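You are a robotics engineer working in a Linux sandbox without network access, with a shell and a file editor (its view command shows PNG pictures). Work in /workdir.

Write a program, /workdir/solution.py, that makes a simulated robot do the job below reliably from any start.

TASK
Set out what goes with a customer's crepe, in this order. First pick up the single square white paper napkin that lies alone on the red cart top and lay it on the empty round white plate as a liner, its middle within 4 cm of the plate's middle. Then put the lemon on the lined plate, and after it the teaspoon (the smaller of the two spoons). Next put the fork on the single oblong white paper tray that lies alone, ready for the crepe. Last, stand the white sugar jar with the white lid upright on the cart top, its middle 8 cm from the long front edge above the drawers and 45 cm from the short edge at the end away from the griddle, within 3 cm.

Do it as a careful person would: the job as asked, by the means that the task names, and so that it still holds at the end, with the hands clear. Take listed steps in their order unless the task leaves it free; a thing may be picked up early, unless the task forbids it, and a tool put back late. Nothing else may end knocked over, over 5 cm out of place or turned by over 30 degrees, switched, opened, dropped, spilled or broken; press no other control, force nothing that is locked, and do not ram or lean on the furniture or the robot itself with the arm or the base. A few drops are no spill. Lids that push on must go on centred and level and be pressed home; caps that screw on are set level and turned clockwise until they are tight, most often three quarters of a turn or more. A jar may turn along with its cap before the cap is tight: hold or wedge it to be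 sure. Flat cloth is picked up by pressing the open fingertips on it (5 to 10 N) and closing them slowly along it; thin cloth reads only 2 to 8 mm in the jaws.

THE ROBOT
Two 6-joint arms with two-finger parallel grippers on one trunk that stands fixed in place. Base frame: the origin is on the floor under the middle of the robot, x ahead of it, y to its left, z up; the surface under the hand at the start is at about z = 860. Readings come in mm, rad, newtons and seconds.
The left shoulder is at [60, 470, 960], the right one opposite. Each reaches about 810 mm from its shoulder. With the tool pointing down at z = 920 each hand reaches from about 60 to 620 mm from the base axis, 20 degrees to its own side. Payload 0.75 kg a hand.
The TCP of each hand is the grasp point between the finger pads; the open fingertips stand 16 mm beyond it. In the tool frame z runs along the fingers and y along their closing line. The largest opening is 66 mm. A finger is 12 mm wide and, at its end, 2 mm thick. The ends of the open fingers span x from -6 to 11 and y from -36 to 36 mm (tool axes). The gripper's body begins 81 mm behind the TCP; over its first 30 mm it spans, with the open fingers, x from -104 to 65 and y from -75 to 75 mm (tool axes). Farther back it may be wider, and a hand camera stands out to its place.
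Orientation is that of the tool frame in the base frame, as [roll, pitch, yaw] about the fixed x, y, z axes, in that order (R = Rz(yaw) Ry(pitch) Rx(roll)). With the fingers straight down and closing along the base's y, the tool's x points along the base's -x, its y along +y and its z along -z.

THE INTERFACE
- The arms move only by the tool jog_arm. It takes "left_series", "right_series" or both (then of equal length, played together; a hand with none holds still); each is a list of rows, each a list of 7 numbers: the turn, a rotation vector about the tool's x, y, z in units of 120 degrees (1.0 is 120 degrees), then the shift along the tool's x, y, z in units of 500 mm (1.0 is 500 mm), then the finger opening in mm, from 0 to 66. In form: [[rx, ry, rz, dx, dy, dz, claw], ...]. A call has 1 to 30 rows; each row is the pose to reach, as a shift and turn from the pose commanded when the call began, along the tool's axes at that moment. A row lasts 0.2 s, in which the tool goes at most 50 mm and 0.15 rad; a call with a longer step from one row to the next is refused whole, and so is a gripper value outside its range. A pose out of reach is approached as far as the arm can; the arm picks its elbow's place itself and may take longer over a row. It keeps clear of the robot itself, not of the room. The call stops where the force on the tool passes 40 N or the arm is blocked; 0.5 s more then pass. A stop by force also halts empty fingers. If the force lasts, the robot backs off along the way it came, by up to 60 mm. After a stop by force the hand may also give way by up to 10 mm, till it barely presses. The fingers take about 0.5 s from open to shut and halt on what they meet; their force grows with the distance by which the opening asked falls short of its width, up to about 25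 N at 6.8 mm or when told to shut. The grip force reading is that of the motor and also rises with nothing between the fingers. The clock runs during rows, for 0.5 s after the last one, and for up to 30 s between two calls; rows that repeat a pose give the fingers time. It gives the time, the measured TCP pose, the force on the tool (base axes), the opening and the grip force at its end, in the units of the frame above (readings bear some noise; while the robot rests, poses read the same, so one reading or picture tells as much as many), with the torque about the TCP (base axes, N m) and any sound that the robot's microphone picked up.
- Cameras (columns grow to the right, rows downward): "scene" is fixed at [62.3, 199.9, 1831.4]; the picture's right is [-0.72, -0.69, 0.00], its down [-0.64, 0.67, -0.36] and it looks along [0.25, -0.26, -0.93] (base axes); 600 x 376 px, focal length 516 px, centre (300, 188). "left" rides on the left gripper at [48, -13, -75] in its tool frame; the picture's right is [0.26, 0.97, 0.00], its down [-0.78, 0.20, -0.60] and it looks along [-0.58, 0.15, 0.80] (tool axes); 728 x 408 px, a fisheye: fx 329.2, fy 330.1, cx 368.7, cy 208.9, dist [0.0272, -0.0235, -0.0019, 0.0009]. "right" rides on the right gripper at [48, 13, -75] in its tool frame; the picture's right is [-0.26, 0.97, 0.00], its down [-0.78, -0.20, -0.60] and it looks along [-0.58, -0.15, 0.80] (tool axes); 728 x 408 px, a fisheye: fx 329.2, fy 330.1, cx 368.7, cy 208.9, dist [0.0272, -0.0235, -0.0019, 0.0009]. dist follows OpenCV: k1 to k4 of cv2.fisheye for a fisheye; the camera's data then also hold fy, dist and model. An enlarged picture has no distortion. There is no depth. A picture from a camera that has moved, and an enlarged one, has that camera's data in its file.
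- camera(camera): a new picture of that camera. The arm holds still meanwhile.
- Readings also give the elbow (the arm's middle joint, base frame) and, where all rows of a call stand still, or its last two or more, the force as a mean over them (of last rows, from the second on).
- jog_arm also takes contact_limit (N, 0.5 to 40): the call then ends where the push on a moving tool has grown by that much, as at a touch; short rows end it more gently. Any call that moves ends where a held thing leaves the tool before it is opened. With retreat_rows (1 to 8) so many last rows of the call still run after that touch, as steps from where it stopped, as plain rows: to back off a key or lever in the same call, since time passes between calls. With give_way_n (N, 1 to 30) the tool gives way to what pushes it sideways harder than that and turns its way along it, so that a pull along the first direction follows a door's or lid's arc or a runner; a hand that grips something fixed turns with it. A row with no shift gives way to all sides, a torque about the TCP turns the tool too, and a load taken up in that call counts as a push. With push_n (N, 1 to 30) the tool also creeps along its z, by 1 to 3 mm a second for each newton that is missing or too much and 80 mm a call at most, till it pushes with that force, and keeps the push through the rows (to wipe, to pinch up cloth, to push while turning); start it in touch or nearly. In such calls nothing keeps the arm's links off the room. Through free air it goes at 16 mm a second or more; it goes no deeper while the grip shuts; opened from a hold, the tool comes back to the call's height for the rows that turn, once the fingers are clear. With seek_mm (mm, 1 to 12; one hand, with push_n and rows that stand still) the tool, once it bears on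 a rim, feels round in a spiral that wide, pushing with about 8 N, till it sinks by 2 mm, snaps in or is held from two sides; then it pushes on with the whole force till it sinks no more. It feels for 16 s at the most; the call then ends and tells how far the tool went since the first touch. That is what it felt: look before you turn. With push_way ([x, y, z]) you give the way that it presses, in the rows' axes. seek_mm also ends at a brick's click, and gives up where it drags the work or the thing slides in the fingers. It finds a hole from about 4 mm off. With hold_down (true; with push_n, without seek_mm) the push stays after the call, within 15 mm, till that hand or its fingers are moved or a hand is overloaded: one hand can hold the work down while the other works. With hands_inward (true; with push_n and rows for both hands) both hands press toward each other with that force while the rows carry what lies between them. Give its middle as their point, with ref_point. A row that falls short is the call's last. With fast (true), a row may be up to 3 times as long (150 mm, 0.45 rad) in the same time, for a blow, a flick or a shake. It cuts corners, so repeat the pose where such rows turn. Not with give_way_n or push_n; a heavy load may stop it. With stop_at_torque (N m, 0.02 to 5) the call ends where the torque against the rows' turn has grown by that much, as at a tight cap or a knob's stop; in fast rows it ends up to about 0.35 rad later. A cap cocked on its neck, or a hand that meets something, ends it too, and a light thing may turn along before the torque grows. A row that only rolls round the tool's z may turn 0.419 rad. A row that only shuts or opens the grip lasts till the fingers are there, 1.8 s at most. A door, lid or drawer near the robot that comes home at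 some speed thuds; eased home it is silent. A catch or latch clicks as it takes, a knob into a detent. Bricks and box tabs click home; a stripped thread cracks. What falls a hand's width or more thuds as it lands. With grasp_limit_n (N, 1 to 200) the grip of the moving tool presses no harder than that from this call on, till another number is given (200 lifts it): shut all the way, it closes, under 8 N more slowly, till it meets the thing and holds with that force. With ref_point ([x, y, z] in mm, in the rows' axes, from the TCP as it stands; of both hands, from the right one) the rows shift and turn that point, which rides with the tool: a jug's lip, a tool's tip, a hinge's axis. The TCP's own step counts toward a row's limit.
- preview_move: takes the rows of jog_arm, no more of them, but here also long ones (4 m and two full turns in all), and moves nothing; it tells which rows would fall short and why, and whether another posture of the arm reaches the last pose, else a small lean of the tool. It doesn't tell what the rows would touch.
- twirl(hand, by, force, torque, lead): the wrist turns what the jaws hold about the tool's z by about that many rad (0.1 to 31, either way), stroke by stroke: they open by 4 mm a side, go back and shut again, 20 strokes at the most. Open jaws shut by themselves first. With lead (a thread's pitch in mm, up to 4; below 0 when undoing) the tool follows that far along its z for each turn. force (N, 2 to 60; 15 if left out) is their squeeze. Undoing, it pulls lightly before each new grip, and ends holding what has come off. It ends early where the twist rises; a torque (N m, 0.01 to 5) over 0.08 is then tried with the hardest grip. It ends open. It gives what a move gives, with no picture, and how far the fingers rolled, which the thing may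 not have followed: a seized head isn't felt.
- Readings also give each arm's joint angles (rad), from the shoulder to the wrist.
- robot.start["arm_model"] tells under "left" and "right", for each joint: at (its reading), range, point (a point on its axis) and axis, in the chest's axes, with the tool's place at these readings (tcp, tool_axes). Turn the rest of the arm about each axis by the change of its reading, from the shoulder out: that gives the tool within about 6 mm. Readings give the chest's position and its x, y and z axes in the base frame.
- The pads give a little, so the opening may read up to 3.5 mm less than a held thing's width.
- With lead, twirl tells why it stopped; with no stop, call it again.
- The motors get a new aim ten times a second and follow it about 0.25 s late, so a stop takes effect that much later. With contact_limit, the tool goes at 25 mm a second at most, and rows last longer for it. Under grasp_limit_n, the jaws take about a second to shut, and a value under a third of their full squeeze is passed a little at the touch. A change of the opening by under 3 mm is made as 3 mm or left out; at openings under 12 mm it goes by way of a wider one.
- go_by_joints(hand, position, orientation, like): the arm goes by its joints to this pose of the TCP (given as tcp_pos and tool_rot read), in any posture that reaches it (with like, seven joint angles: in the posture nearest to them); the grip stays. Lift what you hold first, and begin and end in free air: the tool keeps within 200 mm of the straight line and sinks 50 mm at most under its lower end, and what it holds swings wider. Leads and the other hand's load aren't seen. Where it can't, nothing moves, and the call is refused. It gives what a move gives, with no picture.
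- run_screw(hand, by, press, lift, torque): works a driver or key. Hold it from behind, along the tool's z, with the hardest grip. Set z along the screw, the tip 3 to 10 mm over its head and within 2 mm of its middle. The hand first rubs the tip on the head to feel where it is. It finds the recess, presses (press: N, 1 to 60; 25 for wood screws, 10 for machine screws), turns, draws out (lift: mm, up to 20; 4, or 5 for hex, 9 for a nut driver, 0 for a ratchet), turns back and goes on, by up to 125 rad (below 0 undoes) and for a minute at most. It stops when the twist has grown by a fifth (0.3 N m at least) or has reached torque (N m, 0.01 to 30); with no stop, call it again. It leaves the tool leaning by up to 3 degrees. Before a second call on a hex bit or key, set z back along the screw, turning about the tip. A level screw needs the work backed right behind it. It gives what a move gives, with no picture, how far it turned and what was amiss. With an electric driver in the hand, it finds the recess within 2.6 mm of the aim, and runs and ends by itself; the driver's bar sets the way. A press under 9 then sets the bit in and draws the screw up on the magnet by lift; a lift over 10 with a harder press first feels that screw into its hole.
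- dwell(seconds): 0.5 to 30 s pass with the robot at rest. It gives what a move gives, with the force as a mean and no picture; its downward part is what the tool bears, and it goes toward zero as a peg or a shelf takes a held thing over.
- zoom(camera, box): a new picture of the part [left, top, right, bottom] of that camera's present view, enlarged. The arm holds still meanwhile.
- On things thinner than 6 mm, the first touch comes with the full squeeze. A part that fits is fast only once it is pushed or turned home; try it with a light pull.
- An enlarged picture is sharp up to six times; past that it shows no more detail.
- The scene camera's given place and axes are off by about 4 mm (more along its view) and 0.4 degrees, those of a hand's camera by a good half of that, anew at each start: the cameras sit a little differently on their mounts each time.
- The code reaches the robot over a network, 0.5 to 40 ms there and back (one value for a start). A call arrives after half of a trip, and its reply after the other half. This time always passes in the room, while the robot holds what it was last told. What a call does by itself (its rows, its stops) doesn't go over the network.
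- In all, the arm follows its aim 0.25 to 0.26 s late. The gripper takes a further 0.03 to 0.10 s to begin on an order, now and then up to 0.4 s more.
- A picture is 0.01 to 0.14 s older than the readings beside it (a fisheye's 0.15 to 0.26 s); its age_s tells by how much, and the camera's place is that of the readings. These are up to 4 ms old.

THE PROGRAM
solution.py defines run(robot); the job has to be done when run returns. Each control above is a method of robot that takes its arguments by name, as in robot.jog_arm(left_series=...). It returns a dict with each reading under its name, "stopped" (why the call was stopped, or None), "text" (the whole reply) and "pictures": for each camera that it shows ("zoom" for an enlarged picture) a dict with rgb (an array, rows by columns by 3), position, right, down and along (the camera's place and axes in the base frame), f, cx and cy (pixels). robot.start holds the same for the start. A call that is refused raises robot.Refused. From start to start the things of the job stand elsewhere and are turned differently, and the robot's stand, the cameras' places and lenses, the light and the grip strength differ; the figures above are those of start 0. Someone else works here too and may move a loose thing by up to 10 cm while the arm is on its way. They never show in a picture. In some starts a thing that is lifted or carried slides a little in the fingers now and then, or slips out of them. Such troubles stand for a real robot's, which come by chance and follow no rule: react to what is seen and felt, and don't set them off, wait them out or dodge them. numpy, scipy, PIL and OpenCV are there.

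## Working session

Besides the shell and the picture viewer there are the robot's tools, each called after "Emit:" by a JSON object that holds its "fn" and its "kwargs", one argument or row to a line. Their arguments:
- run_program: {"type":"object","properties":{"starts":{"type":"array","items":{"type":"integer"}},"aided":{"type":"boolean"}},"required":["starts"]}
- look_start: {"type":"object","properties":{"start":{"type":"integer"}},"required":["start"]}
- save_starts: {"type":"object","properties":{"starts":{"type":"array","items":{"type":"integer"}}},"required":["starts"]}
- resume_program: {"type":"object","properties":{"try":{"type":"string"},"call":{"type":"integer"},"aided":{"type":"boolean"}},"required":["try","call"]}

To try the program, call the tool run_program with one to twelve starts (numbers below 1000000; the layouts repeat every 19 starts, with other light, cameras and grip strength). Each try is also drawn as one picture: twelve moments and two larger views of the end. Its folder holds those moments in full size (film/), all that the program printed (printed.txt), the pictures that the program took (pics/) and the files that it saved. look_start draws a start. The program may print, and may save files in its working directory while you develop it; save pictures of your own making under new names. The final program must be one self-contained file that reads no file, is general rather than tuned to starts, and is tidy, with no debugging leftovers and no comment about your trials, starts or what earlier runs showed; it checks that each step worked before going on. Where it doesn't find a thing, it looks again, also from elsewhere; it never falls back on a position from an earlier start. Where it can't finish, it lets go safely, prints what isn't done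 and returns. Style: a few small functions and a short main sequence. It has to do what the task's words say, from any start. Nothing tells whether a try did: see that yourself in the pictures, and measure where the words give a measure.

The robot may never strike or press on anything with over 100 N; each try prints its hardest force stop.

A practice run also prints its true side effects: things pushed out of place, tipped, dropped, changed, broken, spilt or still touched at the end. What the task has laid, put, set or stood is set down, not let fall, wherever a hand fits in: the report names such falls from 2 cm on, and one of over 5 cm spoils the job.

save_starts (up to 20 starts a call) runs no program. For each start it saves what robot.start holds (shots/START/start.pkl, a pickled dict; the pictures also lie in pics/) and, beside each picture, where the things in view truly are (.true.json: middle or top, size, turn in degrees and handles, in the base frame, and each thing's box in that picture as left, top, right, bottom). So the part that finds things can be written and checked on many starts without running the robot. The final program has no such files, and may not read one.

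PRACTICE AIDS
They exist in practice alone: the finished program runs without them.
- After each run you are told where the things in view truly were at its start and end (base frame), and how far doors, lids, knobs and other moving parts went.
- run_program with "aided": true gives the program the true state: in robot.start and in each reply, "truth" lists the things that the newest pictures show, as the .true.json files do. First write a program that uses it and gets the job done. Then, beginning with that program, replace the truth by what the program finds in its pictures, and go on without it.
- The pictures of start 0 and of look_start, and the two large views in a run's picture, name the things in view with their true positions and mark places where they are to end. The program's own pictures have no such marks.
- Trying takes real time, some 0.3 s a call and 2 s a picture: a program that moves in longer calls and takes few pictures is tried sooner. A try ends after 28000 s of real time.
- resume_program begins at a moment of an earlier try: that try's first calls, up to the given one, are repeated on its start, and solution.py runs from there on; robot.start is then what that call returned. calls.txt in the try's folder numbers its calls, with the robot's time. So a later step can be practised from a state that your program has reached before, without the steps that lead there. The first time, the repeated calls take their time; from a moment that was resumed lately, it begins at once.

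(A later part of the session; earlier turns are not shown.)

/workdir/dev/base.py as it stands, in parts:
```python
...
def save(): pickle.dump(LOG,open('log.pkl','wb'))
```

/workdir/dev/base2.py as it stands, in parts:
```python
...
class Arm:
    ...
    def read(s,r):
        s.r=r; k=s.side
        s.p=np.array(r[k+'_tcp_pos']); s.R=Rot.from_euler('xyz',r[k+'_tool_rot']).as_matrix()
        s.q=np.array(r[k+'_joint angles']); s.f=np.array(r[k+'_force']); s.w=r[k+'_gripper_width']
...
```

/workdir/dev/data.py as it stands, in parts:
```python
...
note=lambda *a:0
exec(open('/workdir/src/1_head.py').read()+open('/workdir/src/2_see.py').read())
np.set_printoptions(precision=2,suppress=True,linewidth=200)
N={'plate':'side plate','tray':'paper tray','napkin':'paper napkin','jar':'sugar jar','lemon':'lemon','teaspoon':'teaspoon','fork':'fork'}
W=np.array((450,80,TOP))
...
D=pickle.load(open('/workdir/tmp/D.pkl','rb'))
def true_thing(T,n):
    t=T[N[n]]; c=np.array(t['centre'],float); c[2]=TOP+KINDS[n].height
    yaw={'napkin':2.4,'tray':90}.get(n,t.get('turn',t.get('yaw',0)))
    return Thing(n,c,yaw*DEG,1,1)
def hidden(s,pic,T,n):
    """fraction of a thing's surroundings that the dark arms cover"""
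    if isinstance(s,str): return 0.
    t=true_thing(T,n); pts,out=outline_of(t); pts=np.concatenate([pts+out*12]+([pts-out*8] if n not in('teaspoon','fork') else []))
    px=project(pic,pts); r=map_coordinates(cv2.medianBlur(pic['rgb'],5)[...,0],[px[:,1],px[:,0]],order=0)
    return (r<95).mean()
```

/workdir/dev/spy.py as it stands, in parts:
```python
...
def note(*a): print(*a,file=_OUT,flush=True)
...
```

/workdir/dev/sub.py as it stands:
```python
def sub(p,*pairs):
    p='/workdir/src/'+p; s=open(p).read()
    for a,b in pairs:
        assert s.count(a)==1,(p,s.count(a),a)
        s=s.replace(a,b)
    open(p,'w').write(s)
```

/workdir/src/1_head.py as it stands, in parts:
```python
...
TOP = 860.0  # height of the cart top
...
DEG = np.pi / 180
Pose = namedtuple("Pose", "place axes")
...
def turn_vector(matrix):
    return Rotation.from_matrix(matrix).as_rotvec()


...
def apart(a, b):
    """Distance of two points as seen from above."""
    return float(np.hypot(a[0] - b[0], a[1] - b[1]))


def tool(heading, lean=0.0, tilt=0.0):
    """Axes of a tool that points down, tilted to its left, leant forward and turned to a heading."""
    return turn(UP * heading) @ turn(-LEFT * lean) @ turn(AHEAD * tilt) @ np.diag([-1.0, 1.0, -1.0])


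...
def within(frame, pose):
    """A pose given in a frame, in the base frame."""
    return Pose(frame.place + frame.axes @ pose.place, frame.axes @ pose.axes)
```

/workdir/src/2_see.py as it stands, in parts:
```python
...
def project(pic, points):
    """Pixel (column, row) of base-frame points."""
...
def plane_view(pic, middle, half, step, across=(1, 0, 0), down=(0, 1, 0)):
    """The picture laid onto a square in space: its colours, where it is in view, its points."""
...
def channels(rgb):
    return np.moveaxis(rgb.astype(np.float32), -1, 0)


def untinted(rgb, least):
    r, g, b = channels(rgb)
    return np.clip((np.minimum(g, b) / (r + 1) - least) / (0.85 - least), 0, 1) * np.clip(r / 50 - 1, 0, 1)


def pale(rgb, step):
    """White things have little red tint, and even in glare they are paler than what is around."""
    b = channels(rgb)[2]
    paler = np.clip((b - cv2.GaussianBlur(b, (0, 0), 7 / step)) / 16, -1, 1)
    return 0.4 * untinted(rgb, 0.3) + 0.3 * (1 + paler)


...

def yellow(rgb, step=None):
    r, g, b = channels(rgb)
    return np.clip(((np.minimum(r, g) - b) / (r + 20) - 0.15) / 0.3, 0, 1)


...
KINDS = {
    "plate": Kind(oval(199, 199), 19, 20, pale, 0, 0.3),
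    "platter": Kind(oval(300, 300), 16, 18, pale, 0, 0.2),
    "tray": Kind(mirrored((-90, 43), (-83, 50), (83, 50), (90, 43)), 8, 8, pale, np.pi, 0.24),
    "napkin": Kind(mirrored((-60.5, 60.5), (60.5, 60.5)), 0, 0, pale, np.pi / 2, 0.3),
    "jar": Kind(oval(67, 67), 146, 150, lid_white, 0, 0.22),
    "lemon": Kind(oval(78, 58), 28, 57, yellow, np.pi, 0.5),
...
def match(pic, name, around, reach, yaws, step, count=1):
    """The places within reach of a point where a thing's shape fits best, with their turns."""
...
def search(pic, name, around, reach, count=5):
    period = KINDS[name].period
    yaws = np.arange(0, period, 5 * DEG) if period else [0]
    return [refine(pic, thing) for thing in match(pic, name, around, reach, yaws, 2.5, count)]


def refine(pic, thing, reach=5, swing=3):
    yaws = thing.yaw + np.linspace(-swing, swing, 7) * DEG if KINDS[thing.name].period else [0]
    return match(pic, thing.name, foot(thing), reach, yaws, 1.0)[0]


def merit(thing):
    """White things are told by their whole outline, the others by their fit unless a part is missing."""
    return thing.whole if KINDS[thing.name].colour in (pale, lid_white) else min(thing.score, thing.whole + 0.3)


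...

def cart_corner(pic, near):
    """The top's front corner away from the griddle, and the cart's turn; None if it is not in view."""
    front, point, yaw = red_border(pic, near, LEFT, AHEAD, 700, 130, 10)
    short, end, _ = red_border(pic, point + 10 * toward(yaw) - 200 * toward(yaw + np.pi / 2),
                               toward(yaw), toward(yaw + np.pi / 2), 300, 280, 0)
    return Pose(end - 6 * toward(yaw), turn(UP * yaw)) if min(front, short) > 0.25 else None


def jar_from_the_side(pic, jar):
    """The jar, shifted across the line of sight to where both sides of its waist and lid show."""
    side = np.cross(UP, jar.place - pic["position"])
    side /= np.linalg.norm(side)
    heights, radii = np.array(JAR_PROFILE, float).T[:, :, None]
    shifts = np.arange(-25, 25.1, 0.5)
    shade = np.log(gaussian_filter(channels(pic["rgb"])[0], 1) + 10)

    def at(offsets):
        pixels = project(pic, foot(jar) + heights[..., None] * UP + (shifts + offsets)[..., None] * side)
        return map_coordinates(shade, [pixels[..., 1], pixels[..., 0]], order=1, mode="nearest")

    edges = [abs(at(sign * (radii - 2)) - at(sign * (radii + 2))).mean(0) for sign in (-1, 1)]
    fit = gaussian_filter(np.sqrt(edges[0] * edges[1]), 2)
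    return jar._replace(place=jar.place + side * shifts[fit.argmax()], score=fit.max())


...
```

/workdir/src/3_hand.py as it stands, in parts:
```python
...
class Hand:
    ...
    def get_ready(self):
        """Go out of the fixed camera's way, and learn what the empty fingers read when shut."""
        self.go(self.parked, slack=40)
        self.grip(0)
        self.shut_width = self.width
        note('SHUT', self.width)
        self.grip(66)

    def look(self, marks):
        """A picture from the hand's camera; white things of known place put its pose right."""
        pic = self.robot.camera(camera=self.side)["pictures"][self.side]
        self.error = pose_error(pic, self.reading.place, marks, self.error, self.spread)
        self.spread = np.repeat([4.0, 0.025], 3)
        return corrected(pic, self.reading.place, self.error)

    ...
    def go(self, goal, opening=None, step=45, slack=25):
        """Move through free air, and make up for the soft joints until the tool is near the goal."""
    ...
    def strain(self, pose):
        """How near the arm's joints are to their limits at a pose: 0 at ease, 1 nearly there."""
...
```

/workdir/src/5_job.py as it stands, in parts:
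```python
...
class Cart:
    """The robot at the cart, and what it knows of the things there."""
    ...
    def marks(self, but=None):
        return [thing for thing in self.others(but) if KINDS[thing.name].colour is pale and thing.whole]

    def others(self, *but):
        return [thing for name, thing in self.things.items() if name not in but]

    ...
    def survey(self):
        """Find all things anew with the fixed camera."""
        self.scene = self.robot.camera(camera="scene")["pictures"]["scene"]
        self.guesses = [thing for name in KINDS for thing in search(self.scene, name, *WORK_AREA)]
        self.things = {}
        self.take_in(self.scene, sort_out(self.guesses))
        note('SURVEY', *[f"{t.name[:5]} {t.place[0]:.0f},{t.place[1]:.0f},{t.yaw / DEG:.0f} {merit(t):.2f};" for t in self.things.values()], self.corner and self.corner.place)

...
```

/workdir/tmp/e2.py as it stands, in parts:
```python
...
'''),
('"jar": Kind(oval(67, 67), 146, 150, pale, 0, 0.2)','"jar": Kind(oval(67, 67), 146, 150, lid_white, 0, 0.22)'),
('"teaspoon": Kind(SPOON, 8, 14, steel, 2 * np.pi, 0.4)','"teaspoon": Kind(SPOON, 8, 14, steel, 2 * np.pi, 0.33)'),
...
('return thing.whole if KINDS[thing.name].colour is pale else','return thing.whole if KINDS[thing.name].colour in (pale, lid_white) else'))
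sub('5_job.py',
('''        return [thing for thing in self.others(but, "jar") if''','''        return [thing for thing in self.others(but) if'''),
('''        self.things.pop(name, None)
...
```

```bash
cd /workdir && cat >> dev/data.py <<'EOF'
from multiprocessing import Pool
def _one(a):
    i,n,count=a; s,pic,T=D[i]; c=T[N[n]]['centre']
    F=search(pic,n,W,450,count); a=[t for t in F if apart(t.place,c)<22]; b=[t for t in F if apart(t.place,c)>=22]
    g=max([MERIT(t) for t in a]+[-1]); return s,g,max(MERIT(t) for t in b),sum(MERIT(t)>g for t in b)
MERIT=lambda t:merit(t)
def evaluate(names,count=5,lim=0.06):
    cv2.setNumThreads(1)
    for n in names:
        I=[(i,n,count) for i,(s,p,T) in enumerate(D) if hidden(s,p,T,n)<lim]
        with Pool(2) as P: R=P.map(_one,I)
        G=np.array([r[1] for r in R]);B=np.array([r[2] for r in R]); o=np.argsort(G-np.maximum(B,KINDS[n].least))[:9]
        print(n,len(R),'good',np.percentile(G,[2,10,50]),'bad',np.percentile(B,[50,90,100]),' '.join(f'{R[i][0]}:{G[i]:.2f}/{B[i]:.2f}#{R[i][3]}' for i in o),flush=True)
EOF
cat > tmp/p20.py <<'EOF'
exec(open('/workdir/dev/data.py').read())
evaluate(['plate','tray','napkin','jar','lemon'])
evaluate(['teaspoon','fork'],15)
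EOF
time OMP_NUM_THREADS=1 python tmp/p20.py
```

```text
plate 131 good [0.49 0.63 0.76] bad [0.09 0.17 0.26] 124:0.41/0.02#0 19:0.46/0.05#0 39:0.47/0.03#0 114:0.51/0.09#0 9:0.60/0.05#0 132:0.60/0.07#0 11:0.60/0.10#0 104:0.61/0.01#0 p9:0.61/0.07#0
tray 68 good [0.12 0.26 0.55] bad [0.05 0.11 0.2 ] p18:0.09/0.00#0 9:0.10/0.02#0 39:0.16/0.07#0 20:0.16/0.02#0 18:0.17/0.04#0 138:0.24/0.10#0 107:0.24/0.04#0 162:0.27/0.13#0 141:0.29/0.03#0
napkin 73 good [0.62 0.77 0.96] bad [0.03 0.08 0.17] 34:0.57/0.00#0 195:0.60/0.03#0 p22:0.64/0.01#0 1:0.65/0.11#0 113:0.72/0.03#0 36:0.74/0.01#0 133:0.74/0.04#0 p17:0.77/0.01#0 17:0.78/0.01#0
jar 152 good [0.27 0.4  0.73] bad [0.09 0.26 0.43] 150:-1.00/0.11#5 115:0.25/0.32#1 195:0.25/0.26#1 176:0.27/0.14#0 p30:0.28/0.12#0 131:0.48/0.43#0 30:0.28/0.11#0 149:0.48/0.40#0 189:0.37/0.29#0
lemon 147 good [0.75 0.77 0.81] bad [0.2  0.23 0.24] 143:0.75/0.19#0 116:0.75/0.18#0 175:0.75/0.23#0 105:0.75/0.21#0 15:0.76/0.21#0 17:0.76/0.19#0 114:0.76/0.23#0 5:0.76/0.22#0 p17:0.76/0.21#0
teaspoon 156 good [0.59 0.65 0.74] bad [0.53 0.59 0.7 ] 108:0.52/0.58#3 19:0.55/0.56#1 183:0.56/0.55#0 28:0.59/0.59#0 104:0.60/0.57#0 4:0.61/0.57#0 163:0.63/0.58#0 124:0.61/0.55#0 32:0.62/0.56#0
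fork 125 good [0.41 0.52 0.69] bad [0.5  0.6  0.65] 110:-1.00/0.59#15 p30:-1.00/0.57#15 166:0.48/0.60#1 17:0.42/0.49#1 37:0.53/0.60#1 191:0.54/0.60#1 183:0.51/0.57#1 1:0.54/0.60#1 143:0.51/0.56#2
real	5m15.923s
user	9m8.094s
sys	0m58.818s
```

```bash
cd /workdir && cat > tmp/p21.py <<'EOF'
exec(open('/workdir/dev/data.py').read())
from PIL import Image
cols=[]
for s,p,T in D:
    if s in ('p18',9,39,20,18,138,107,162):
        rgb,_,_=plane_view(p,true_thing(T,'tray').place,110,1.0); r,g,b=channels(rgb)
        x=(r-g)/(r+1); loc=0.5+(cv2.GaussianBlur(x,(0,0),7)-x)/0.12
        y=(r-g); 
        G=lambda a:np.dstack([np.clip(a,0,1)*255]*3).astype(np.uint8)
        cols.append(np.vstack([rgb,G(pale(rgb,1.0)),G(loc),G(1-x/0.3)])[:,25:-25])
Image.fromarray(np.hstack(cols)).save('tmp/a.png')
EOF
python tmp/p21.py
```

```text
(no output)
```

View /workdir/tmp/a.png

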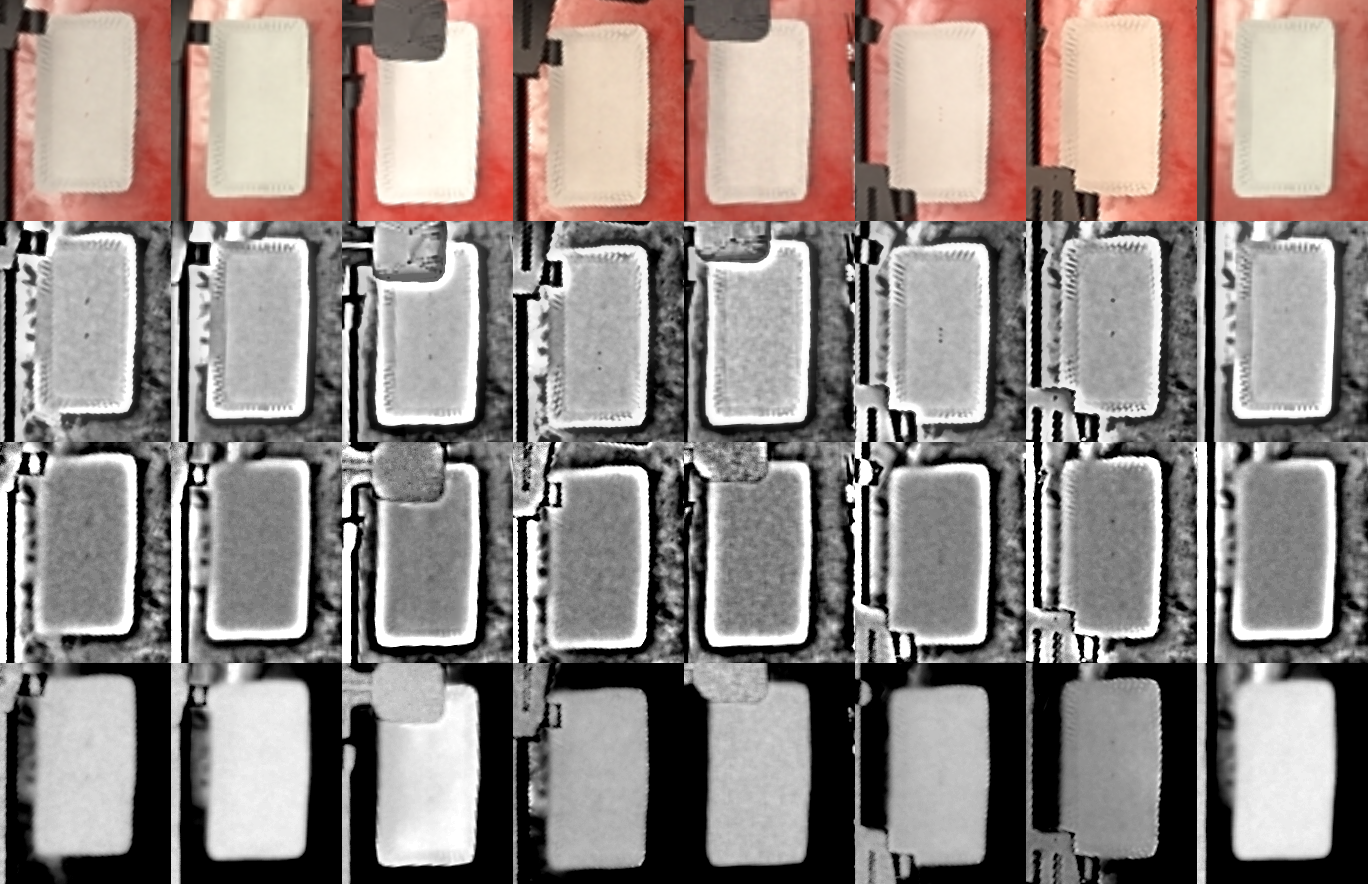

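```bash
cd /workdir && cat > tmp/p22.py <<'EOF'
exec(open('/workdir/dev/data.py').read())
def mk(lo,hi,w):
    def f(rgb,step):
        r,g,b=channels(rgb); a=np.clip((g/(r+1)-lo)/(hi-lo),0,1)*np.clip(r/50-1,0,1)
        return a if w==1 else w*a+(1-w)*pale(rgb,step)
    return f
MERIT=lambda t:t.whole
for k in ((.68,.97,1),(.68,.97,.6),(.6,.95,1)):
    print(k)
    for n in ('plate','tray','napkin','jar'): KINDS[n]=KINDS[n]._replace(colour=mk(*k))
    evaluate(['plate','tray','napkin','jar'],lim=0.04)
EOF
time OMP_NUM_THREADS=1 python tmp/p22.py
```

```text
(0.68, 0.97, 1)
plate 124 good [0.58 0.63 0.81] bad [0.03 0.07 0.23] 39:0.49/0.07#0 p11:0.58/0.03#0 11:0.58/0.00#0 147:0.59/0.00#0 9:0.60/0.09#0 27:0.61/0.01#0 162:0.61/0.00#0 p9:0.61/0.07#0 104:0.61/0.04#0
tray 66 good [0.32 0.43 0.68] bad [0.01 0.09 0.34] 20:0.31/0.13#0 p18:0.32/0.00#0 162:0.32/0.08#0 18:0.35/0.00#0 138:0.36/0.08#0 9:0.38/0.10#0 p17:0.42/0.10#0 17:0.44/0.09#0 108:0.47/0.02#0
napkin 72 good [0.6  0.7  0.84] bad [0.01 0.03 0.12] p11:0.54/0.00#0 1:0.60/0.00#0 15:0.61/0.07#0 34:0.61/0.01#0 112:0.64/0.02#0 8:0.68/0.02#0 p8:0.69/0.00#0 160:0.70/0.03#0 153:0.73/0.01#0
jar 151 good [0.35 0.5  0.69] bad [0.07 0.24 0.43] p30:0.17/0.16#0 30:0.25/0.12#0 195:0.26/0.14#0 131:0.54/0.43#0 189:0.48/0.35#0 150:0.35/0.08#0 22:0.35/0.02#0 p22:0.35/0.06#0 115:0.46/0.31#0
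(0.68, 0.97, 0.6)
plate 124 good [0.58 0.64 0.8 ] bad [0.05 0.09 0.18] 39:0.47/0.05#0 114:0.57/0.08#0 19:0.57/0.06#0 132:0.59/0.07#0 104:0.60/0.01#0 9:0.60/0.06#0 11:0.60/0.01#0 27:0.61/0.05#0 p9:0.62/0.07#0
tray 66 good [0.24 0.39 0.62] bad [0.02 0.08 0.24] p18:0.21/0.01#0 9:0.24/0.07#0 20:0.24/0.08#0 18:0.28/0.01#0 138:0.29/0.09#0 162:0.31/0.10#0 p17:0.38/0.02#0 17:0.39/0.02#0 141:0.41/0.02#0
napkin 72 good [0.66 0.8  0.88] bad [0.02 0.05 0.13] 34:0.59/0.01#0 1:0.62/0.09#0 p11:0.72/0.03#0 15:0.74/0.04#0 112:0.76/0.02#0 p22:0.78/0.01#0 113:0.79/0.03#0 36:0.80/0.01#0 p17:0.81/0.01#0
jar 151 good [0.31 0.42 0.67] bad [0.07 0.23 0.46] 195:0.22/0.23#1 131:0.52/0.46#0 p30:0.31/0.25#0 176:0.28/0.17#0 150:0.29/0.11#0 149:0.46/0.38#0 189:0.38/0.28#0 30:0.35/0.25#0 144:0.32/0.01#0
(0.6, 0.95, 1)
plate 124 good [0.49 0.56 0.77] bad [0.05 0.09 0.14] 39:0.40/0.04#0 104:0.44/0.03#0 9:0.49/0.10#0 p9:0.49/0.06#0 132:0.50/0.06#0 27:0.50/0.01#0 114:0.51/0.14#0 109:0.51/0.00#0 19:0.54/0.06#0
tray 66 good [0.28 0.35 0.62] bad [0.01 0.1  0.35] 20:0.23/0.12#0 p18:0.28/0.00#0 9:0.30/0.11#0 18:0.32/0.00#0 162:0.33/0.08#0 138:0.33/0.09#0 17:0.35/0.03#0 p17:0.35/0.03#0 p9:0.45/0.00#0
napkin 72 good [0.69 0.82 0.91] bad [0.01 0.04 0.15] 34:0.65/0.02#0 1:0.67/0.00#0 p11:0.70/0.01#0 15:0.73/0.07#0 112:0.76/0.03#0 p17:0.82/0.01#0 8:0.82/0.02#0 160:0.82/0.03#0 113:0.82/0.03#0
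jar 151 good [0.29 0.44 0.63] bad [0.06 0.27 0.46] 150:-1.00/0.03#5 p30:0.08/0.32#2 30:0.15/0.33#2 189:0.32/0.42#1 195:0.29/0.15#0 p22:0.32/0.05#0 22:0.32/0.05#0 149:0.48/0.38#0 131:0.53/0.42#0
real	3m18.711s
user	5m52.904s
sys	0m20.434s
```

```bash
cd /workdir && cat > tmp/e3.py <<'EOF'
import sys; sys.path.insert(0,'/workdir/dev')
from sub import sub
s=open('/workdir/src/2_see.py').read()
a=s.index('def untinted('); b=s.index('def yellow(')
s=s[:a]+'''def pale(rgb, step=None):
    """White things have no red tint, which the top keeps even in glare."""
    r, g, _ = channels(rgb)
    return np.clip((g / (r + 1) - 0.68) / 0.29, 0, 1) * np.clip(r / 50 - 1, 0, 1)


'''+s[b:]
open('/workdir/src/2_see.py','w').write(s)
sub('2_see.py',
('146, 150, lid_white, 0, 0.22)','146, 150, pale, 0, 0.2)'),
('pale, np.pi, 0.24)','pale, np.pi, 0.2)'),
('KINDS[thing.name].colour in (pale, lid_white)','KINDS[thing.name].colour is pale'),
('''    return [refine(pic, thing) for thing in match(pic, name, around, reach, yaws, 2.5, count)]''',
'''    rough = sorted(match(pic, name, around, reach, yaws, 2.5, 6 * count), key=merit, reverse=True)
    return [refine(pic, thing) for thing in rough[:count]]'''))
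sub('5_job.py',('for thing in self.others(but) if','for thing in self.others(but, "jar") if'))
EOF
python tmp/e3.py
cat > tmp/p23.py <<'EOF'
exec(open('/workdir/dev/data.py').read())
src=open('/workdir/src/2_see.py').read(); a=src.index('def cart_corner'); b=src.index('def jar_from_the_side')
for L in (300,450,600):
    exec(src[a:b].replace('300, 280, 0',f'{L}, 280, 0').replace('return Pose(end','global Q; Q=front,short\n    return Pose(end'))
    E=[];miss=[];q=[]
    for s,p,T in D:
        c=np.array(T['side plate']['centre'])+[-280,-860,0]; k=cart_corner(p,np.array([230.,-300,TOP]))
        if k is None: miss.append((s,round(float(Q[0]),2),round(float(Q[1]),2))); continue
        g=within(k,Pose(np.array([80.,450,0]),np.eye(3))).place; E.append((apart(g,c+[80,450,0]),s)); q.append(Q)
    E.sort(key=lambda e:-e[0]); print(L,'miss',miss,'worst',[(s,round(e)) for e,s in E[:8]],'median',E[len(E)//2][0],np.percentile(q,[2,10,50],axis=0).T)
EOF
time python tmp/p23.py
cat > tmp/p20.py <<'EOF'
exec(open('/workdir/dev/data.py').read())
evaluate(['tray','jar','teaspoon','fork'],lim=0.04)
EOF
time OMP_NUM_THREADS=1 python tmp/p20.py
```

```text
300 miss [(30, 0.53, 0.13), (103, 0.84, 0.06), (115, 0.67, 0.24), (118, 0.58, 0.05), (125, 0.56, 0.01), (139, 0.74, 0.03), (150, 0.55, 0.02), (158, 0.83, 0.03), (159, 0.6, 0.03), (166, 0.85, 0.0), (171, 0.61, 0.02), (191, 0.62, 0.05), ('p30', 0.66, 0.11)] worst [(136, 22), (190, 20), (167, 18), (35, 18), (172, 18), (155, 17), (134, 16), (129, 16)] median 6.0 [[0.31 0.42 0.61]
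 [0.34 0.62 0.77]]
450 miss [(103, 0.84, 0.04), (115, 0.67, 0.24), (118, 0.58, 0.09), (125, 0.56, 0.01), (139, 0.74, 0.03), (150, 0.55, 0.02), (158, 0.83, 0.03), (159, 0.6, 0.13), (166, 0.85, 0.0), (171, 0.61, 0.02), (191, 0.62, 0.11)] worst [(136, 22), (190, 20), (167, 18), (35, 18), (172, 18), (155, 17), (129, 16), (134, 15)] median 6.324555320336759 [[0.31 0.42 0.61]
 [0.4  0.61 0.77]]
600 miss [(103, 0.84, 0.04), (115, 0.67, 0.24), (118, 0.58, 0.09), (125, 0.56, 0.01), (139, 0.74, 0.03), (150, 0.55, 0.02), (158, 0.83, 0.03), (159, 0.6, 0.11), (166, 0.85, 0.0), (171, 0.61, 0.02), (191, 0.62, 0.09)] worst [(136, 22), (190, 20), (167, 18), (35, 18), (172, 18), (155, 17), (129, 16), (134, 15)] median 6.324555320336759 [[0.31 0.42 0.61]
 [0.42 0.61 0.76]]
tray 66 good [0.32 0.43 0.68] bad [0.05 0.13 0.34] 20:0.31/0.13#0 p18:0.32/0.05#0 162:0.32/0.08#0 18:0.35/0.01#0 138:0.36/0.08#0 9:0.38/0.13#0 p17:0.42/0.10#0 17:0.44/0.09#0 108:0.47/0.08#0
jar 151 good [0.35 0.5  0.69] bad [0.16 0.29 0.43] p30:0.17/0.17#0 195:0.26/0.22#0 30:0.25/0.17#0 131:0.54/0.43#0 189:0.48/0.35#0 115:0.46/0.31#0 150:0.35/0.10#0 22:0.35/0.10#0 p22:0.35/0.08#0
teaspoon 155 good [0.59 0.64 0.74] bad [0.54 0.58 0.7 ] 108:0.52/0.58#3 19:0.55/0.56#1 183:0.56/0.55#0 28:0.59/0.59#0 4:0.61/0.57#0 163:0.63/0.58#0 104:0.60/0.55#0 124:0.61/0.55#0 32:0.62/0.56#0
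fork 119 good [0.41 0.52 0.69] bad [0.5  0.6  0.65] 37:-1.00/0.60#5 110:-1.00/0.59#5 166:0.48/0.60#1 p30:0.49/0.57#1 17:0.42/0.49#1 183:0.51/0.57#1 1:0.54/0.60#1 143:0.51/0.56#2 124:0.52/0.56#1
real	0m38.989s
user	0m35.202s
sys	0m3.971s

real	3m47.637s
user	6m42.796s
sys	0m33.896s
```

```bash
cd /workdir && cat > tmp/p24.py <<'EOF'
exec(open('/workdir/dev/data.py').read())
from PIL import Image,ImageDraw
ims=[]
for s in (37,110,103,115,159,166,136,190,35):
    _,p,T=[d for d in D if d[0]==s][0]
    i=Image.fromarray(p['rgb']).resize((520,326)); d=ImageDraw.Draw(i); d.text((3,3),str(s),fill=(0,255,0))
    c=np.array(T['side plate']['centre'])*[1,1,0]+[-280,-860,860]
    d.line([tuple(project(p,c+o)*520/600) for o in ([600,0,0],[0,0,0],[0,900,0])],fill=(0,255,255))
    ims.append(np.array(i))
    k=cart_corner(p,np.array([230.,-300,TOP]))
    if k:
        e=[ (search(p,n,W,450)[0].place-T[N[n]]['centre'])[:2] for n in ('plate','jar')]
        print(s,k.place-c,np.degrees(turn_vector(k.axes)),within(k,Pose(np.array([80.,450,0]),np.eye(3))).place-c-[80,450,0],e)
Image.fromarray(np.vstack([np.hstack(ims[i:i+3]) for i in (0,3,6)])).save('tmp/a.png')
EOF
python tmp/p24.py
```

```text
37 [ 2. -8.  0.] [0. 0. 0.] [ 2. -8.  0.] [array([ 1., -9.]), array([ 1.5, -6. ])]
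110 [ 7.09 -4.21  0.  ] [0.  0.  0.5] [ 3.16 -3.53  0.  ] [array([ 1.5, -1. ]), array([ 2.5, -1. ])]
136 [10. 20.  0.] [0. 0. 0.] [10. 20.  0.] [array([ 8.5, 12.5]), array([ 8.5, 12.5])]
190 [-4. 20.  0.] [0. 0. 0.] [-4. 20.  0.] [array([-3.5, 10. ]), array([-4. , 11.5])]
35 [ -4. -18.   0.] [0. 0. 0.] [ -4. -18.   0.] [array([ -2.5, -12.5]), array([ -3.5, -11. ])]
```

View /workdir/tmp/a.png

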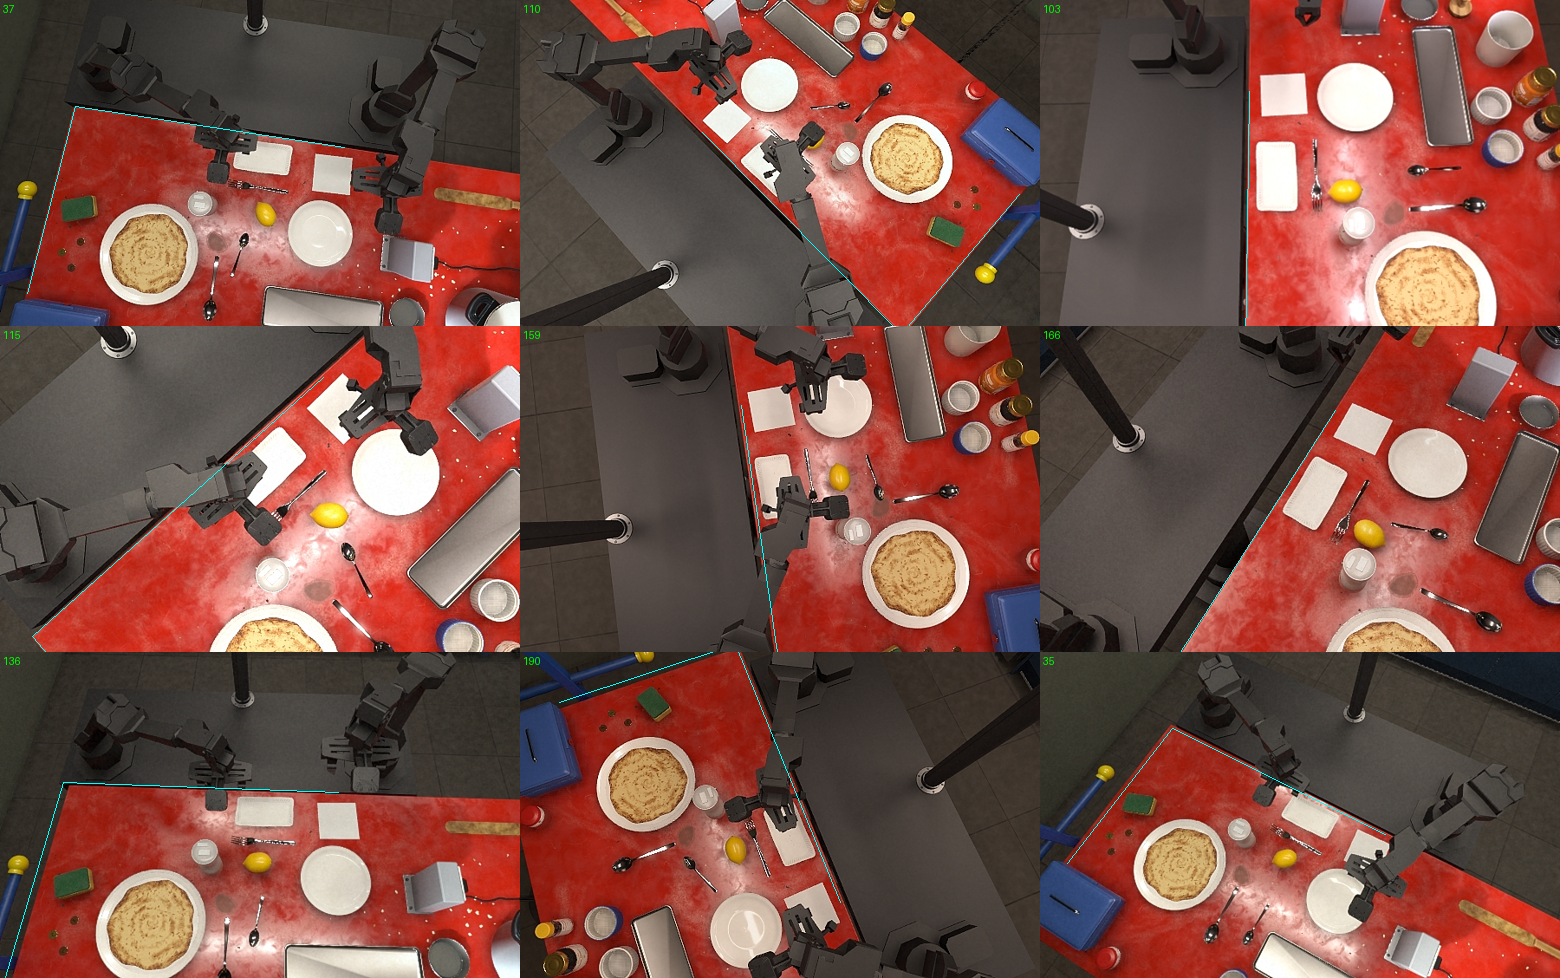

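```bash
cd /workdir && cat > tmp/x_look.py <<'EOF'

def run(robot):
    cart = Cart(robot)
    for hand in cart.hands.values():
        hand.get_ready()
    cart.survey()
    P = {"right": [(170,-100,200,60,0),(150,-300,230,15,0),(190,-330,200,15,0),(190,-330,200,30,0),(200,-400,200,10,0),(250,-330,220,15,-10),(350,-250,230,30,0)],
         "left": [(170,330,200,-45,0),(200,150,200,-60,0),(380,200,230,-40,0)]}
    for side, hand in cart.hands.items():
        for x,y,z,h,l in P[side]:
            pose = Pose(np.array([x, y, TOP + z]), tool(h*DEG, l*DEG))
            note('LOOK', side, x,y,z,h,l, 'strain %.2f' % hand.strain(pose))
            try: hand.go(pose, 0, slack=15)
            except Trouble as t: note(t)
            hand.look(cart.marks())
        hand.go(hand.parked, 66, slack=40)
EOF
cat src/1_head.py src/2_see.py src/3_hand.py src/4_plan.py src/5_job.py tmp/x_look.py dev/spy.py > solution.py
```

```text
(no output)
```

Emit:
{"fn": "run_program", "kwargs": {
  "starts": [103,115,118,125,139,159,166],
  "aided": true
}}

```text
start 103: the program ran to its end; ended at 40 s after 29 calls; force stops 0; side effects: none; picture: runs/020_start103/film.png
truly, at the start (base frame, mm): paper napkin middle [290.0, 330.0, 860.0], its own corners [[227.0, 388.0, 860.0], [232.0, 267.0, 860.0], [353.0, 272.0, 860.0], [348.0, 393.0, 860.0]], 100% lying open; side plate middle [480.0, 310.0, 870.0], turned -90.0 degrees; lemon middle [437.0, 50.0, 888.0], turned 2.0 degrees; teaspoon middle [670.0, 107.0, 867.0], turned -177.0 degrees; fork middle [370.0, 100.0, 871.0], turned -90.0 degrees; paper tray middle [270.0, 100.0, 864.0], turned 0.0 degrees; sugar jar middle [450.0, -50.0, 928.0], turned -90.0 degrees; cart front strip top [320.0, 590.0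, 860.0], turned -90.0 degrees; sponge middle [520.0, -440.0, 876.0]; coin middle [620.0, -420.0, 861.0], turned -10.0 degrees; coin middle [660.0, -470.0, 861.0], turned -50.0 degrees; coin middle [700.0, -430.0, 861.0], turned -90.0 degrees; crepe middle [620.0, -200.0, 866.0], its own corners [[534.0, -114.0, 866.0], [533.0, -287.0, 866.0], [707.0, -287.0, 866.0], [695.0, -99.0, 866.0]], 100% lying open; crepe platter middle [620.0, -200.0, 869.0], turned -90.0 degrees; white sugar lid middle [450.0, -50.0, 994.0], turned -90.0 degrees; crepe griddle cord middle [511.0, 744.0, 875.0]
truly, at the end (base frame, mm): paper napkin middle [290.0, 330.0, 860.0], its own corners [[227.0, 388.0, 860.0], [232.0, 267.0, 860.0], [353.0, 272.0, 860.0], [348.0, 393.0, 860.0]], 100% lying open; side plate middle [480.0, 310.0, 870.0], turned -90.0 degrees; lemon middle [437.0, 50.0, 888.0], turned 2.0 degrees; teaspoon middle [670.0, 107.0, 867.0], turned -177.0 degrees; fork middle [370.0, 100.0, 871.0], turned -90.0 degrees; paper tray middle [270.0, 100.0, 864.0], turned 0.0 degrees; sugar jar middle [450.0, -50.0, 928.0], turned -90.0 degrees; cart front strip top [320.0, 590.0, 860.0], turned -90.0 degrees
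truly, parts that move: cart locker drawer slides from 0 (shut) to 475 (open) mm: 0 at the start, 0 to 0 on the way, 0 at the end

start 115: the program ran to its end; ended at 40 s after 29 calls; force stops 0; side effects: none; picture: runs/020_start115/film.png
truly, at the start (base frame, mm): paper napkin middle [290.0, 280.0, 860.0], its own corners [[227.0, 338.0, 860.0], [232.0, 217.0, 860.0], [353.0, 222.0, 860.0], [348.0, 343.0, 860.0]], 100% lying open; side plate middle [480.0, 260.0, 870.0], turned -90.0 degrees; lemon middle [448.0, 78.0, 888.0], turned 45.0 degrees; teaspoon middle [584.0, 43.0, 867.0], turned 164.0 degrees; fork middle [370.0, 50.0, 871.0], turned -90.0 degrees; paper tray middle [270.0, 50.0, 864.0], turned 0.0 degrees; sugar jar middle [450.0, -100.0, 928.0], turned -90.0 degrees; cart front strip top [320.0, 540.0, 860.0], turned -90.0 degrees; white sugar lid middle [450.0, -100.0, 994.0], turned -90.0 degrees; steel ladle tray middle [715.0, 297.0, 868.0], turned -89.0 degrees; crepe middle [620.0, -250.0, 866.0], its own corners [[534.0, -164.0, 866.0], [533.0, -337.0, 866.0], [707.0, -337.0, 866.0], [695.0, -149.0, 866.0]], 100% lying open; crepe platter middle [620.0, -250.0, 869.0], turned -90.0 degrees
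truly, at the end (base frame, mm): paper napkin middle [290.0, 280.0, 860.0], its own corners [[227.0, 338.0, 860.0], [232.0, 217.0, 860.0], [353.0, 222.0, 860.0], [348.0, 343.0, 860.0]], 100% lying open; side plate middle [480.0, 260.0, 870.0], turned -90.0 degrees; lemon middle [448.0, 78.0, 888.0], turned 45.0 degrees; teaspoon middle [584.0, 43.0, 867.0], turned 164.0 degrees; fork middle [370.0, 50.0, 871.0], turned -90.0 degrees; paper tray middle [270.0, 50.0, 864.0], turned 0.0 degrees; sugar jar middle [450.0, -100.0, 928.0], turned -90.0 degrees; cart front strip top [320.0, 540.0, 860.0], turned -90.0 degrees; white sugar lid middle [450.0, -100.0, 994.0], turned -90.0 degrees
truly, parts that move: cart locker drawer slides from 0 (shut) to 475 (open) mm: 0 at the start, 0 to 0 on the way, 0 at the end

start 118: the program ran to its end; ended at 39 s after 29 calls; force stops 0; side effects: none; picture: runs/020_start118/film.png
truly, at the start (base frame, mm): paper napkin middle [290.0, 330.0, 860.0], its own corners [[228.0, 388.0, 860.0], [232.0, 267.0, 860.0], [353.0, 272.0, 860.0], [348.0, 393.0, 860.0]], 100% lying open; side plate middle [480.0, 310.0, 870.0], turned -90.0 degrees; lemon middle [440.0, 50.0, 888.0], turned -85.0 degrees; teaspoon middle [538.0, 70.0, 867.0], turned -117.0 degrees; fork middle [370.0, 100.0, 871.0], turned -90.0 degrees; paper tray middle [270.0, 100.0, 864.0], turned 0.0 degrees; sugar jar middle [450.0, -50.0, 928.0], turned -90.0 degrees; cart front strip top [320.0, 590.0, 860.0], turned -90.0 degrees; white sugar lid middle [450.0, -50.0, 994.0], turned -90.0 degrees; crepe griddle plug middle [510.0, 593.0, 978.0], turned 180.0 degrees; crepe middle [620.0, -200.0, 866.0], its own corners [[534.0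, -114.0, 866.0], [533.0, -287.0, 866.0], [707.0, -287.0, 866.0], [695.0, -99.0, 866.0]], 100% lying open; crepe platter middle [620.0, -200.0, 869.0], turned -90.0 degrees
truly, at the end (base frame, mm): paper napkin middle [290.0, 330.0, 860.0], its own corners [[228.0, 388.0, 860.0], [232.0, 267.0, 860.0], [353.0, 272.0, 860.0], [348.0, 393.0, 860.0]], 100% lying open; side plate middle [480.0, 310.0, 870.0], turned -90.0 degrees; lemon middle [440.0, 50.0, 888.0], turned -85.0 degrees; teaspoon middle [538.0, 70.0, 867.0], turned -117.0 degrees; fork middle [370.0, 100.0, 871.0], turned -90.0 degrees; paper tray middle [270.0, 100.0, 864.0], turned 0.0 degrees; sugar jar middle [450.0, -50.0, 928.0], turned -90.0 degrees; cart front strip top [320.0, 590.0, 860.0], turned -90.0 degrees; white sugar lid middle [450.0, -50.0, 994.0], turned -90.0 degrees
truly, parts that move: cart locker drawer slides from 0 (shut) to 475 (open) mm: 0 at the start, 0 to 0 on the way, 0 at the end

start 125: the program ran to its end; ended at 40 s after 29 calls; force stops 0; side effects: none; picture: runs/020_start125/film.png
truly, at the start (base frame, mm): paper napkin middle [290.0, 280.0, 860.0], its own corners [[227.0, 338.0, 860.0], [232.0, 217.0, 860.0], [353.0, 222.0, 860.0], [348.0, 343.0, 860.0]], 100% lying open; side plate middle [480.0, 260.0, 870.0], turned -90.0 degrees; lemon middle [441.0, 38.0, 888.0], turned -115.0 degrees; teaspoon middle [553.0, 77.0, 867.0], turned 117.0 degrees; fork middle [370.0, 50.0, 871.0], turned -90.0 degrees; paper tray middle [270.0, 50.0, 864.0], turned 0.0 degrees; sugar jar middle [450.0, -100.0, 928.0], turned -90.0 degrees; cart front strip top [320.0, 540.0, 860.0], turned -90.0 degrees; white sugar lid middle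 [450.0, -100.0, 994.0], turned -90.0 degrees; crepe middle [620.0, -250.0, 866.0], its own corners [[534.0, -164.0, 866.0], [533.0, -337.0, 866.0], [707.0, -337.0, 866.0], [695.0, -149.0, 866.0]], 100% lying open; crepe platter middle [620.0, -250.0, 869.0], turned -90.0 degrees
truly, at the end (base frame, mm): paper napkin middle [290.0, 280.0, 860.0], its own corners [[227.0, 338.0, 860.0], [232.0, 217.0, 860.0], [353.0, 222.0, 860.0], [348.0, 343.0, 860.0]], 100% lying open; side plate middle [480.0, 260.0, 870.0], turned -90.0 degrees; lemon middle [441.0, 38.0, 888.0], turned -115.0 degrees; teaspoon middle [553.0, 77.0, 867.0], turned 117.0 degrees; fork middle [370.0, 50.0, 871.0], turned -90.0 degrees; paper tray middle [270.0, 50.0, 864.0], turned 0.0 degrees; sugar jar middle [450.0, -100.0, 928.0], turned -90.0 degrees; cart front strip top [320.0, 540.0, 860.0], turned -90.0 degrees; white sugar lid middle [450.0, -100.0, 994.0], turned -90.0 degrees
truly, parts that move: cart locker drawer slides from 0 (shut) to 475 (open) mm: 0 at the start, 0 to 0 on the way, 0 at the end

start 139: the program ran to its end; ended at 39 s after 29 calls; force stops 0; side effects: none; picture: runs/020_start139/film.png
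truly, at the start (base frame, mm): paper napkin middle [290.0, 330.0, 860.0], its own corners [[227.0, 388.0, 860.0], [232.0, 267.0, 860.0], [353.0, 272.0, 860.0], [348.0, 393.0, 860.0]], 100% lying open; side plate middle [480.0, 310.0, 870.0], turned -90.0 degrees; lemon middle [438.0, 139.0, 888.0], turned 66.0 degrees; teaspoon middle [575.0, 92.0, 867.0], turned 13.0 degrees; fork middle [370.0, 100.0, 871.0], turned -90.0 degrees; paper tray middle [270.0, 100.0, 864.0], turned 0.0 degrees; sugar jar middle [450.0, -50.0, 928.0], turned -90.0 degrees; cart front strip top [320.0, 590.0, 860.0], turned -90.0 degrees; sponge middle [520.0, -440.0, 876.0]; coin middle [620.0, -420.0, 861.0], turned -10.0 degrees; coin middle [660.0, -470.0, 861.0], turned -50.0 degrees; coin middle [700.0, -430.0, 861.0], turned -90.0 degrees; crepe middle [620.0, -200.0, 866.0], its own corners [[534.0, -114.0, 866.0], [533.0, -287.0, 866.0], [707.0, -287.0, 866.0], [695.0, -99.0, 866.0]], 100% lying open; crepe platter middle [620.0, -200.0, 869.0], turned -90.0 degrees; white sugar lid middle [450.0, -50.0, 994.0], turned -90.0 degrees; crepe griddle plug middle [510.0, 593.0, 978.0], turned -180.0 degrees
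truly, at the end (base frame, mm): paper napkin middle [290.0, 330.0, 860.0], its own corners [[227.0, 388.0, 860.0], [232.0, 267.0, 860.0], [353.0, 272.0, 860.0], [348.0, 393.0, 860.0]], 100% lying open; side plate middle [480.0, 310.0, 870.0], turned -90.0 degrees; lemon middle [438.0, 139.0, 888.0], turned 66.0 degrees; teaspoon middle [575.0, 92.0, 867.0], turned 13.0 degrees; fork middle [370.0, 100.0, 871.0], turned -90.0 degrees; paper tray middle [270.0, 100.0, 864.0], turned 0.0 degrees; sugar jar middle [450.0, -50.0, 928.0], turned -90.0 degrees; cart front strip top [320.0, 590.0, 860.0], turned -90.0 degrees; white sugar lid middle [450.0, -50.0, 994.0], turned -90.0 degrees
truly, parts that move: cart locker drawer slides from 0 (shut) to 475 (open) mm: 0 at the start, 0 to 0 on the way, 0 at the end

start 159: the program ran to its end; ended at 41 s after 29 calls; force stops 0; side effects: none; picture: runs/020_start159/film.png
truly, at the start (base frame, mm): paper napkin middle [290.0, 280.0, 860.0], its own corners [[227.0, 338.0, 860.0], [232.0, 217.0, 860.0], [353.0, 222.0, 860.0], [348.0, 343.0, 860.0]], 100% lying open; side plate middle [480.0, 260.0, 870.0], turned -90.0 degrees; lemon middle [450.0, 50.0, 888.0], turned -90.0 degrees; teaspoon middle [552.0, 34.0, 867.0], turned -83.0 degrees; fork middle [370.0, 50.0, 871.0], turned -90.0 degrees; paper tray middle [270.0, 50.0, 864.0], turned 0.0 degrees; sugar jar middle [450.0, -100.0, 928.0], turned -90.0 degrees; cart front strip top [320.0, 540.0, 860.0], turned -90.0 degrees; white sugar lid middle [450.0, -100.0, 994.0], turned -90.0 degrees; steel ladle tray middle [715.0, 297.0, 868.0], turned -89.0 degrees; crepe middle [620.0, -250.0, 866.0], its own corners [[534.0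, -164.0, 866.0], [533.0, -337.0, 866.0], [707.0, -337.0, 866.0], [695.0, -149.0, 866.0]], 100% lying open; crepe platter middle [620.0, -250.0, 869.0], turned -90.0 degrees
truly, at the end (base frame, mm): paper napkin middle [290.0, 280.0, 860.0], its own corners [[227.0, 338.0, 860.0], [232.0, 217.0, 860.0], [353.0, 222.0, 860.0], [348.0, 343.0, 860.0]], 100% lying open; side plate middle [480.0, 260.0, 870.0], turned -90.0 degrees; lemon middle [450.0, 50.0, 888.0], turned -90.0 degrees; teaspoon middle [552.0, 34.0, 867.0], turned -83.0 degrees; fork middle [370.0, 50.0, 871.0], turned -90.0 degrees; paper tray middle [270.0, 50.0, 864.0], turned 0.0 degrees; sugar jar middle [450.0, -100.0, 928.0], turned -90.0 degrees; cart front strip top [320.0, 540.0, 860.0], turned -90.0 degrees; white sugar lid middle [450.0, -100.0, 994.0], turned -90.0 degrees
truly, parts that move: cart locker drawer slides from 0 (shut) to 475 (open) mm: 0 at the start, 0 to 0 on the way, 0 at the end

start 166: the program ran to its end; ended at 40 s after 29 calls; force stops 0; side effects: none; picture: runs/020_start166/film.png
truly, at the start (base frame, mm): paper napkin middle [340.0, 330.0, 860.0], its own corners [[277.0, 388.0, 860.0], [282.0, 267.0, 860.0], [403.0, 272.0, 860.0], [398.0, 393.0, 860.0]], 100% lying open; side plate middle [530.0, 310.0, 870.0], turned -90.0 degrees; lemon middle [489.0, 60.0, 888.0], turned 177.0 degrees; teaspoon middle [586.0, 137.0, 867.0], turned 15.0 degrees; fork middle [420.0, 100.0, 871.0], turned -90.0 degrees; paper tray middle [320.0, 100.0, 864.0], turned 0.0 degrees; sugar jar middle [500.0, -50.0, 928.0], turned -90.0 degrees; cart front strip top [370.0, 590.0, 860.0], turned -90.0 degrees; sponge middle [570.0, -440.0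, 876.0]; coin middle [670.0, -420.0, 861.0], turned -10.0 degrees; coin middle [710.0, -470.0, 861.0], turned -50.0 degrees; coin middle [750.0, -430.0, 861.0], turned -90.0 degrees; crepe middle [670.0, -200.0, 866.0], its own corners [[584.0, -114.0, 866.0], [583.0, -287.0, 866.0], [757.0, -287.0, 866.0], [745.0, -99.0, 866.0]], 100% lying open; crepe platter middle [670.0, -200.0, 869.0], turned -90.0 degrees; white sugar lid middle [500.0, -50.0, 994.0], turned -90.0 degrees
truly, at the end (base frame, mm): paper napkin middle [340.0, 330.0, 860.0], its own corners [[277.0, 388.0, 860.0], [282.0, 267.0, 860.0], [403.0, 272.0, 860.0], [398.0, 393.0, 860.0]], 100% lying open; side plate middle [530.0, 310.0, 870.0], turned -90.0 degrees; lemon middle [489.0, 60.0, 888.0], turned 177.0 degrees; teaspoon middle [586.0, 137.0, 867.0], turned 15.0 degrees; fork middle [420.0, 100.0, 871.0], turned -90.0 degrees; paper tray middle [320.0, 100.0, 864.0], turned 0.0 degrees; sugar jar middle [500.0, -50.0, 928.0], turned -90.0 degrees; cart front strip top [370.0, 590.0, 860.0], turned -90.0 degrees
truly, parts that move: cart locker drawer slides from 0 (shut) to 475 (open) mm: 0 at the start, 0 to 0 on the way, 0 at the end
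```

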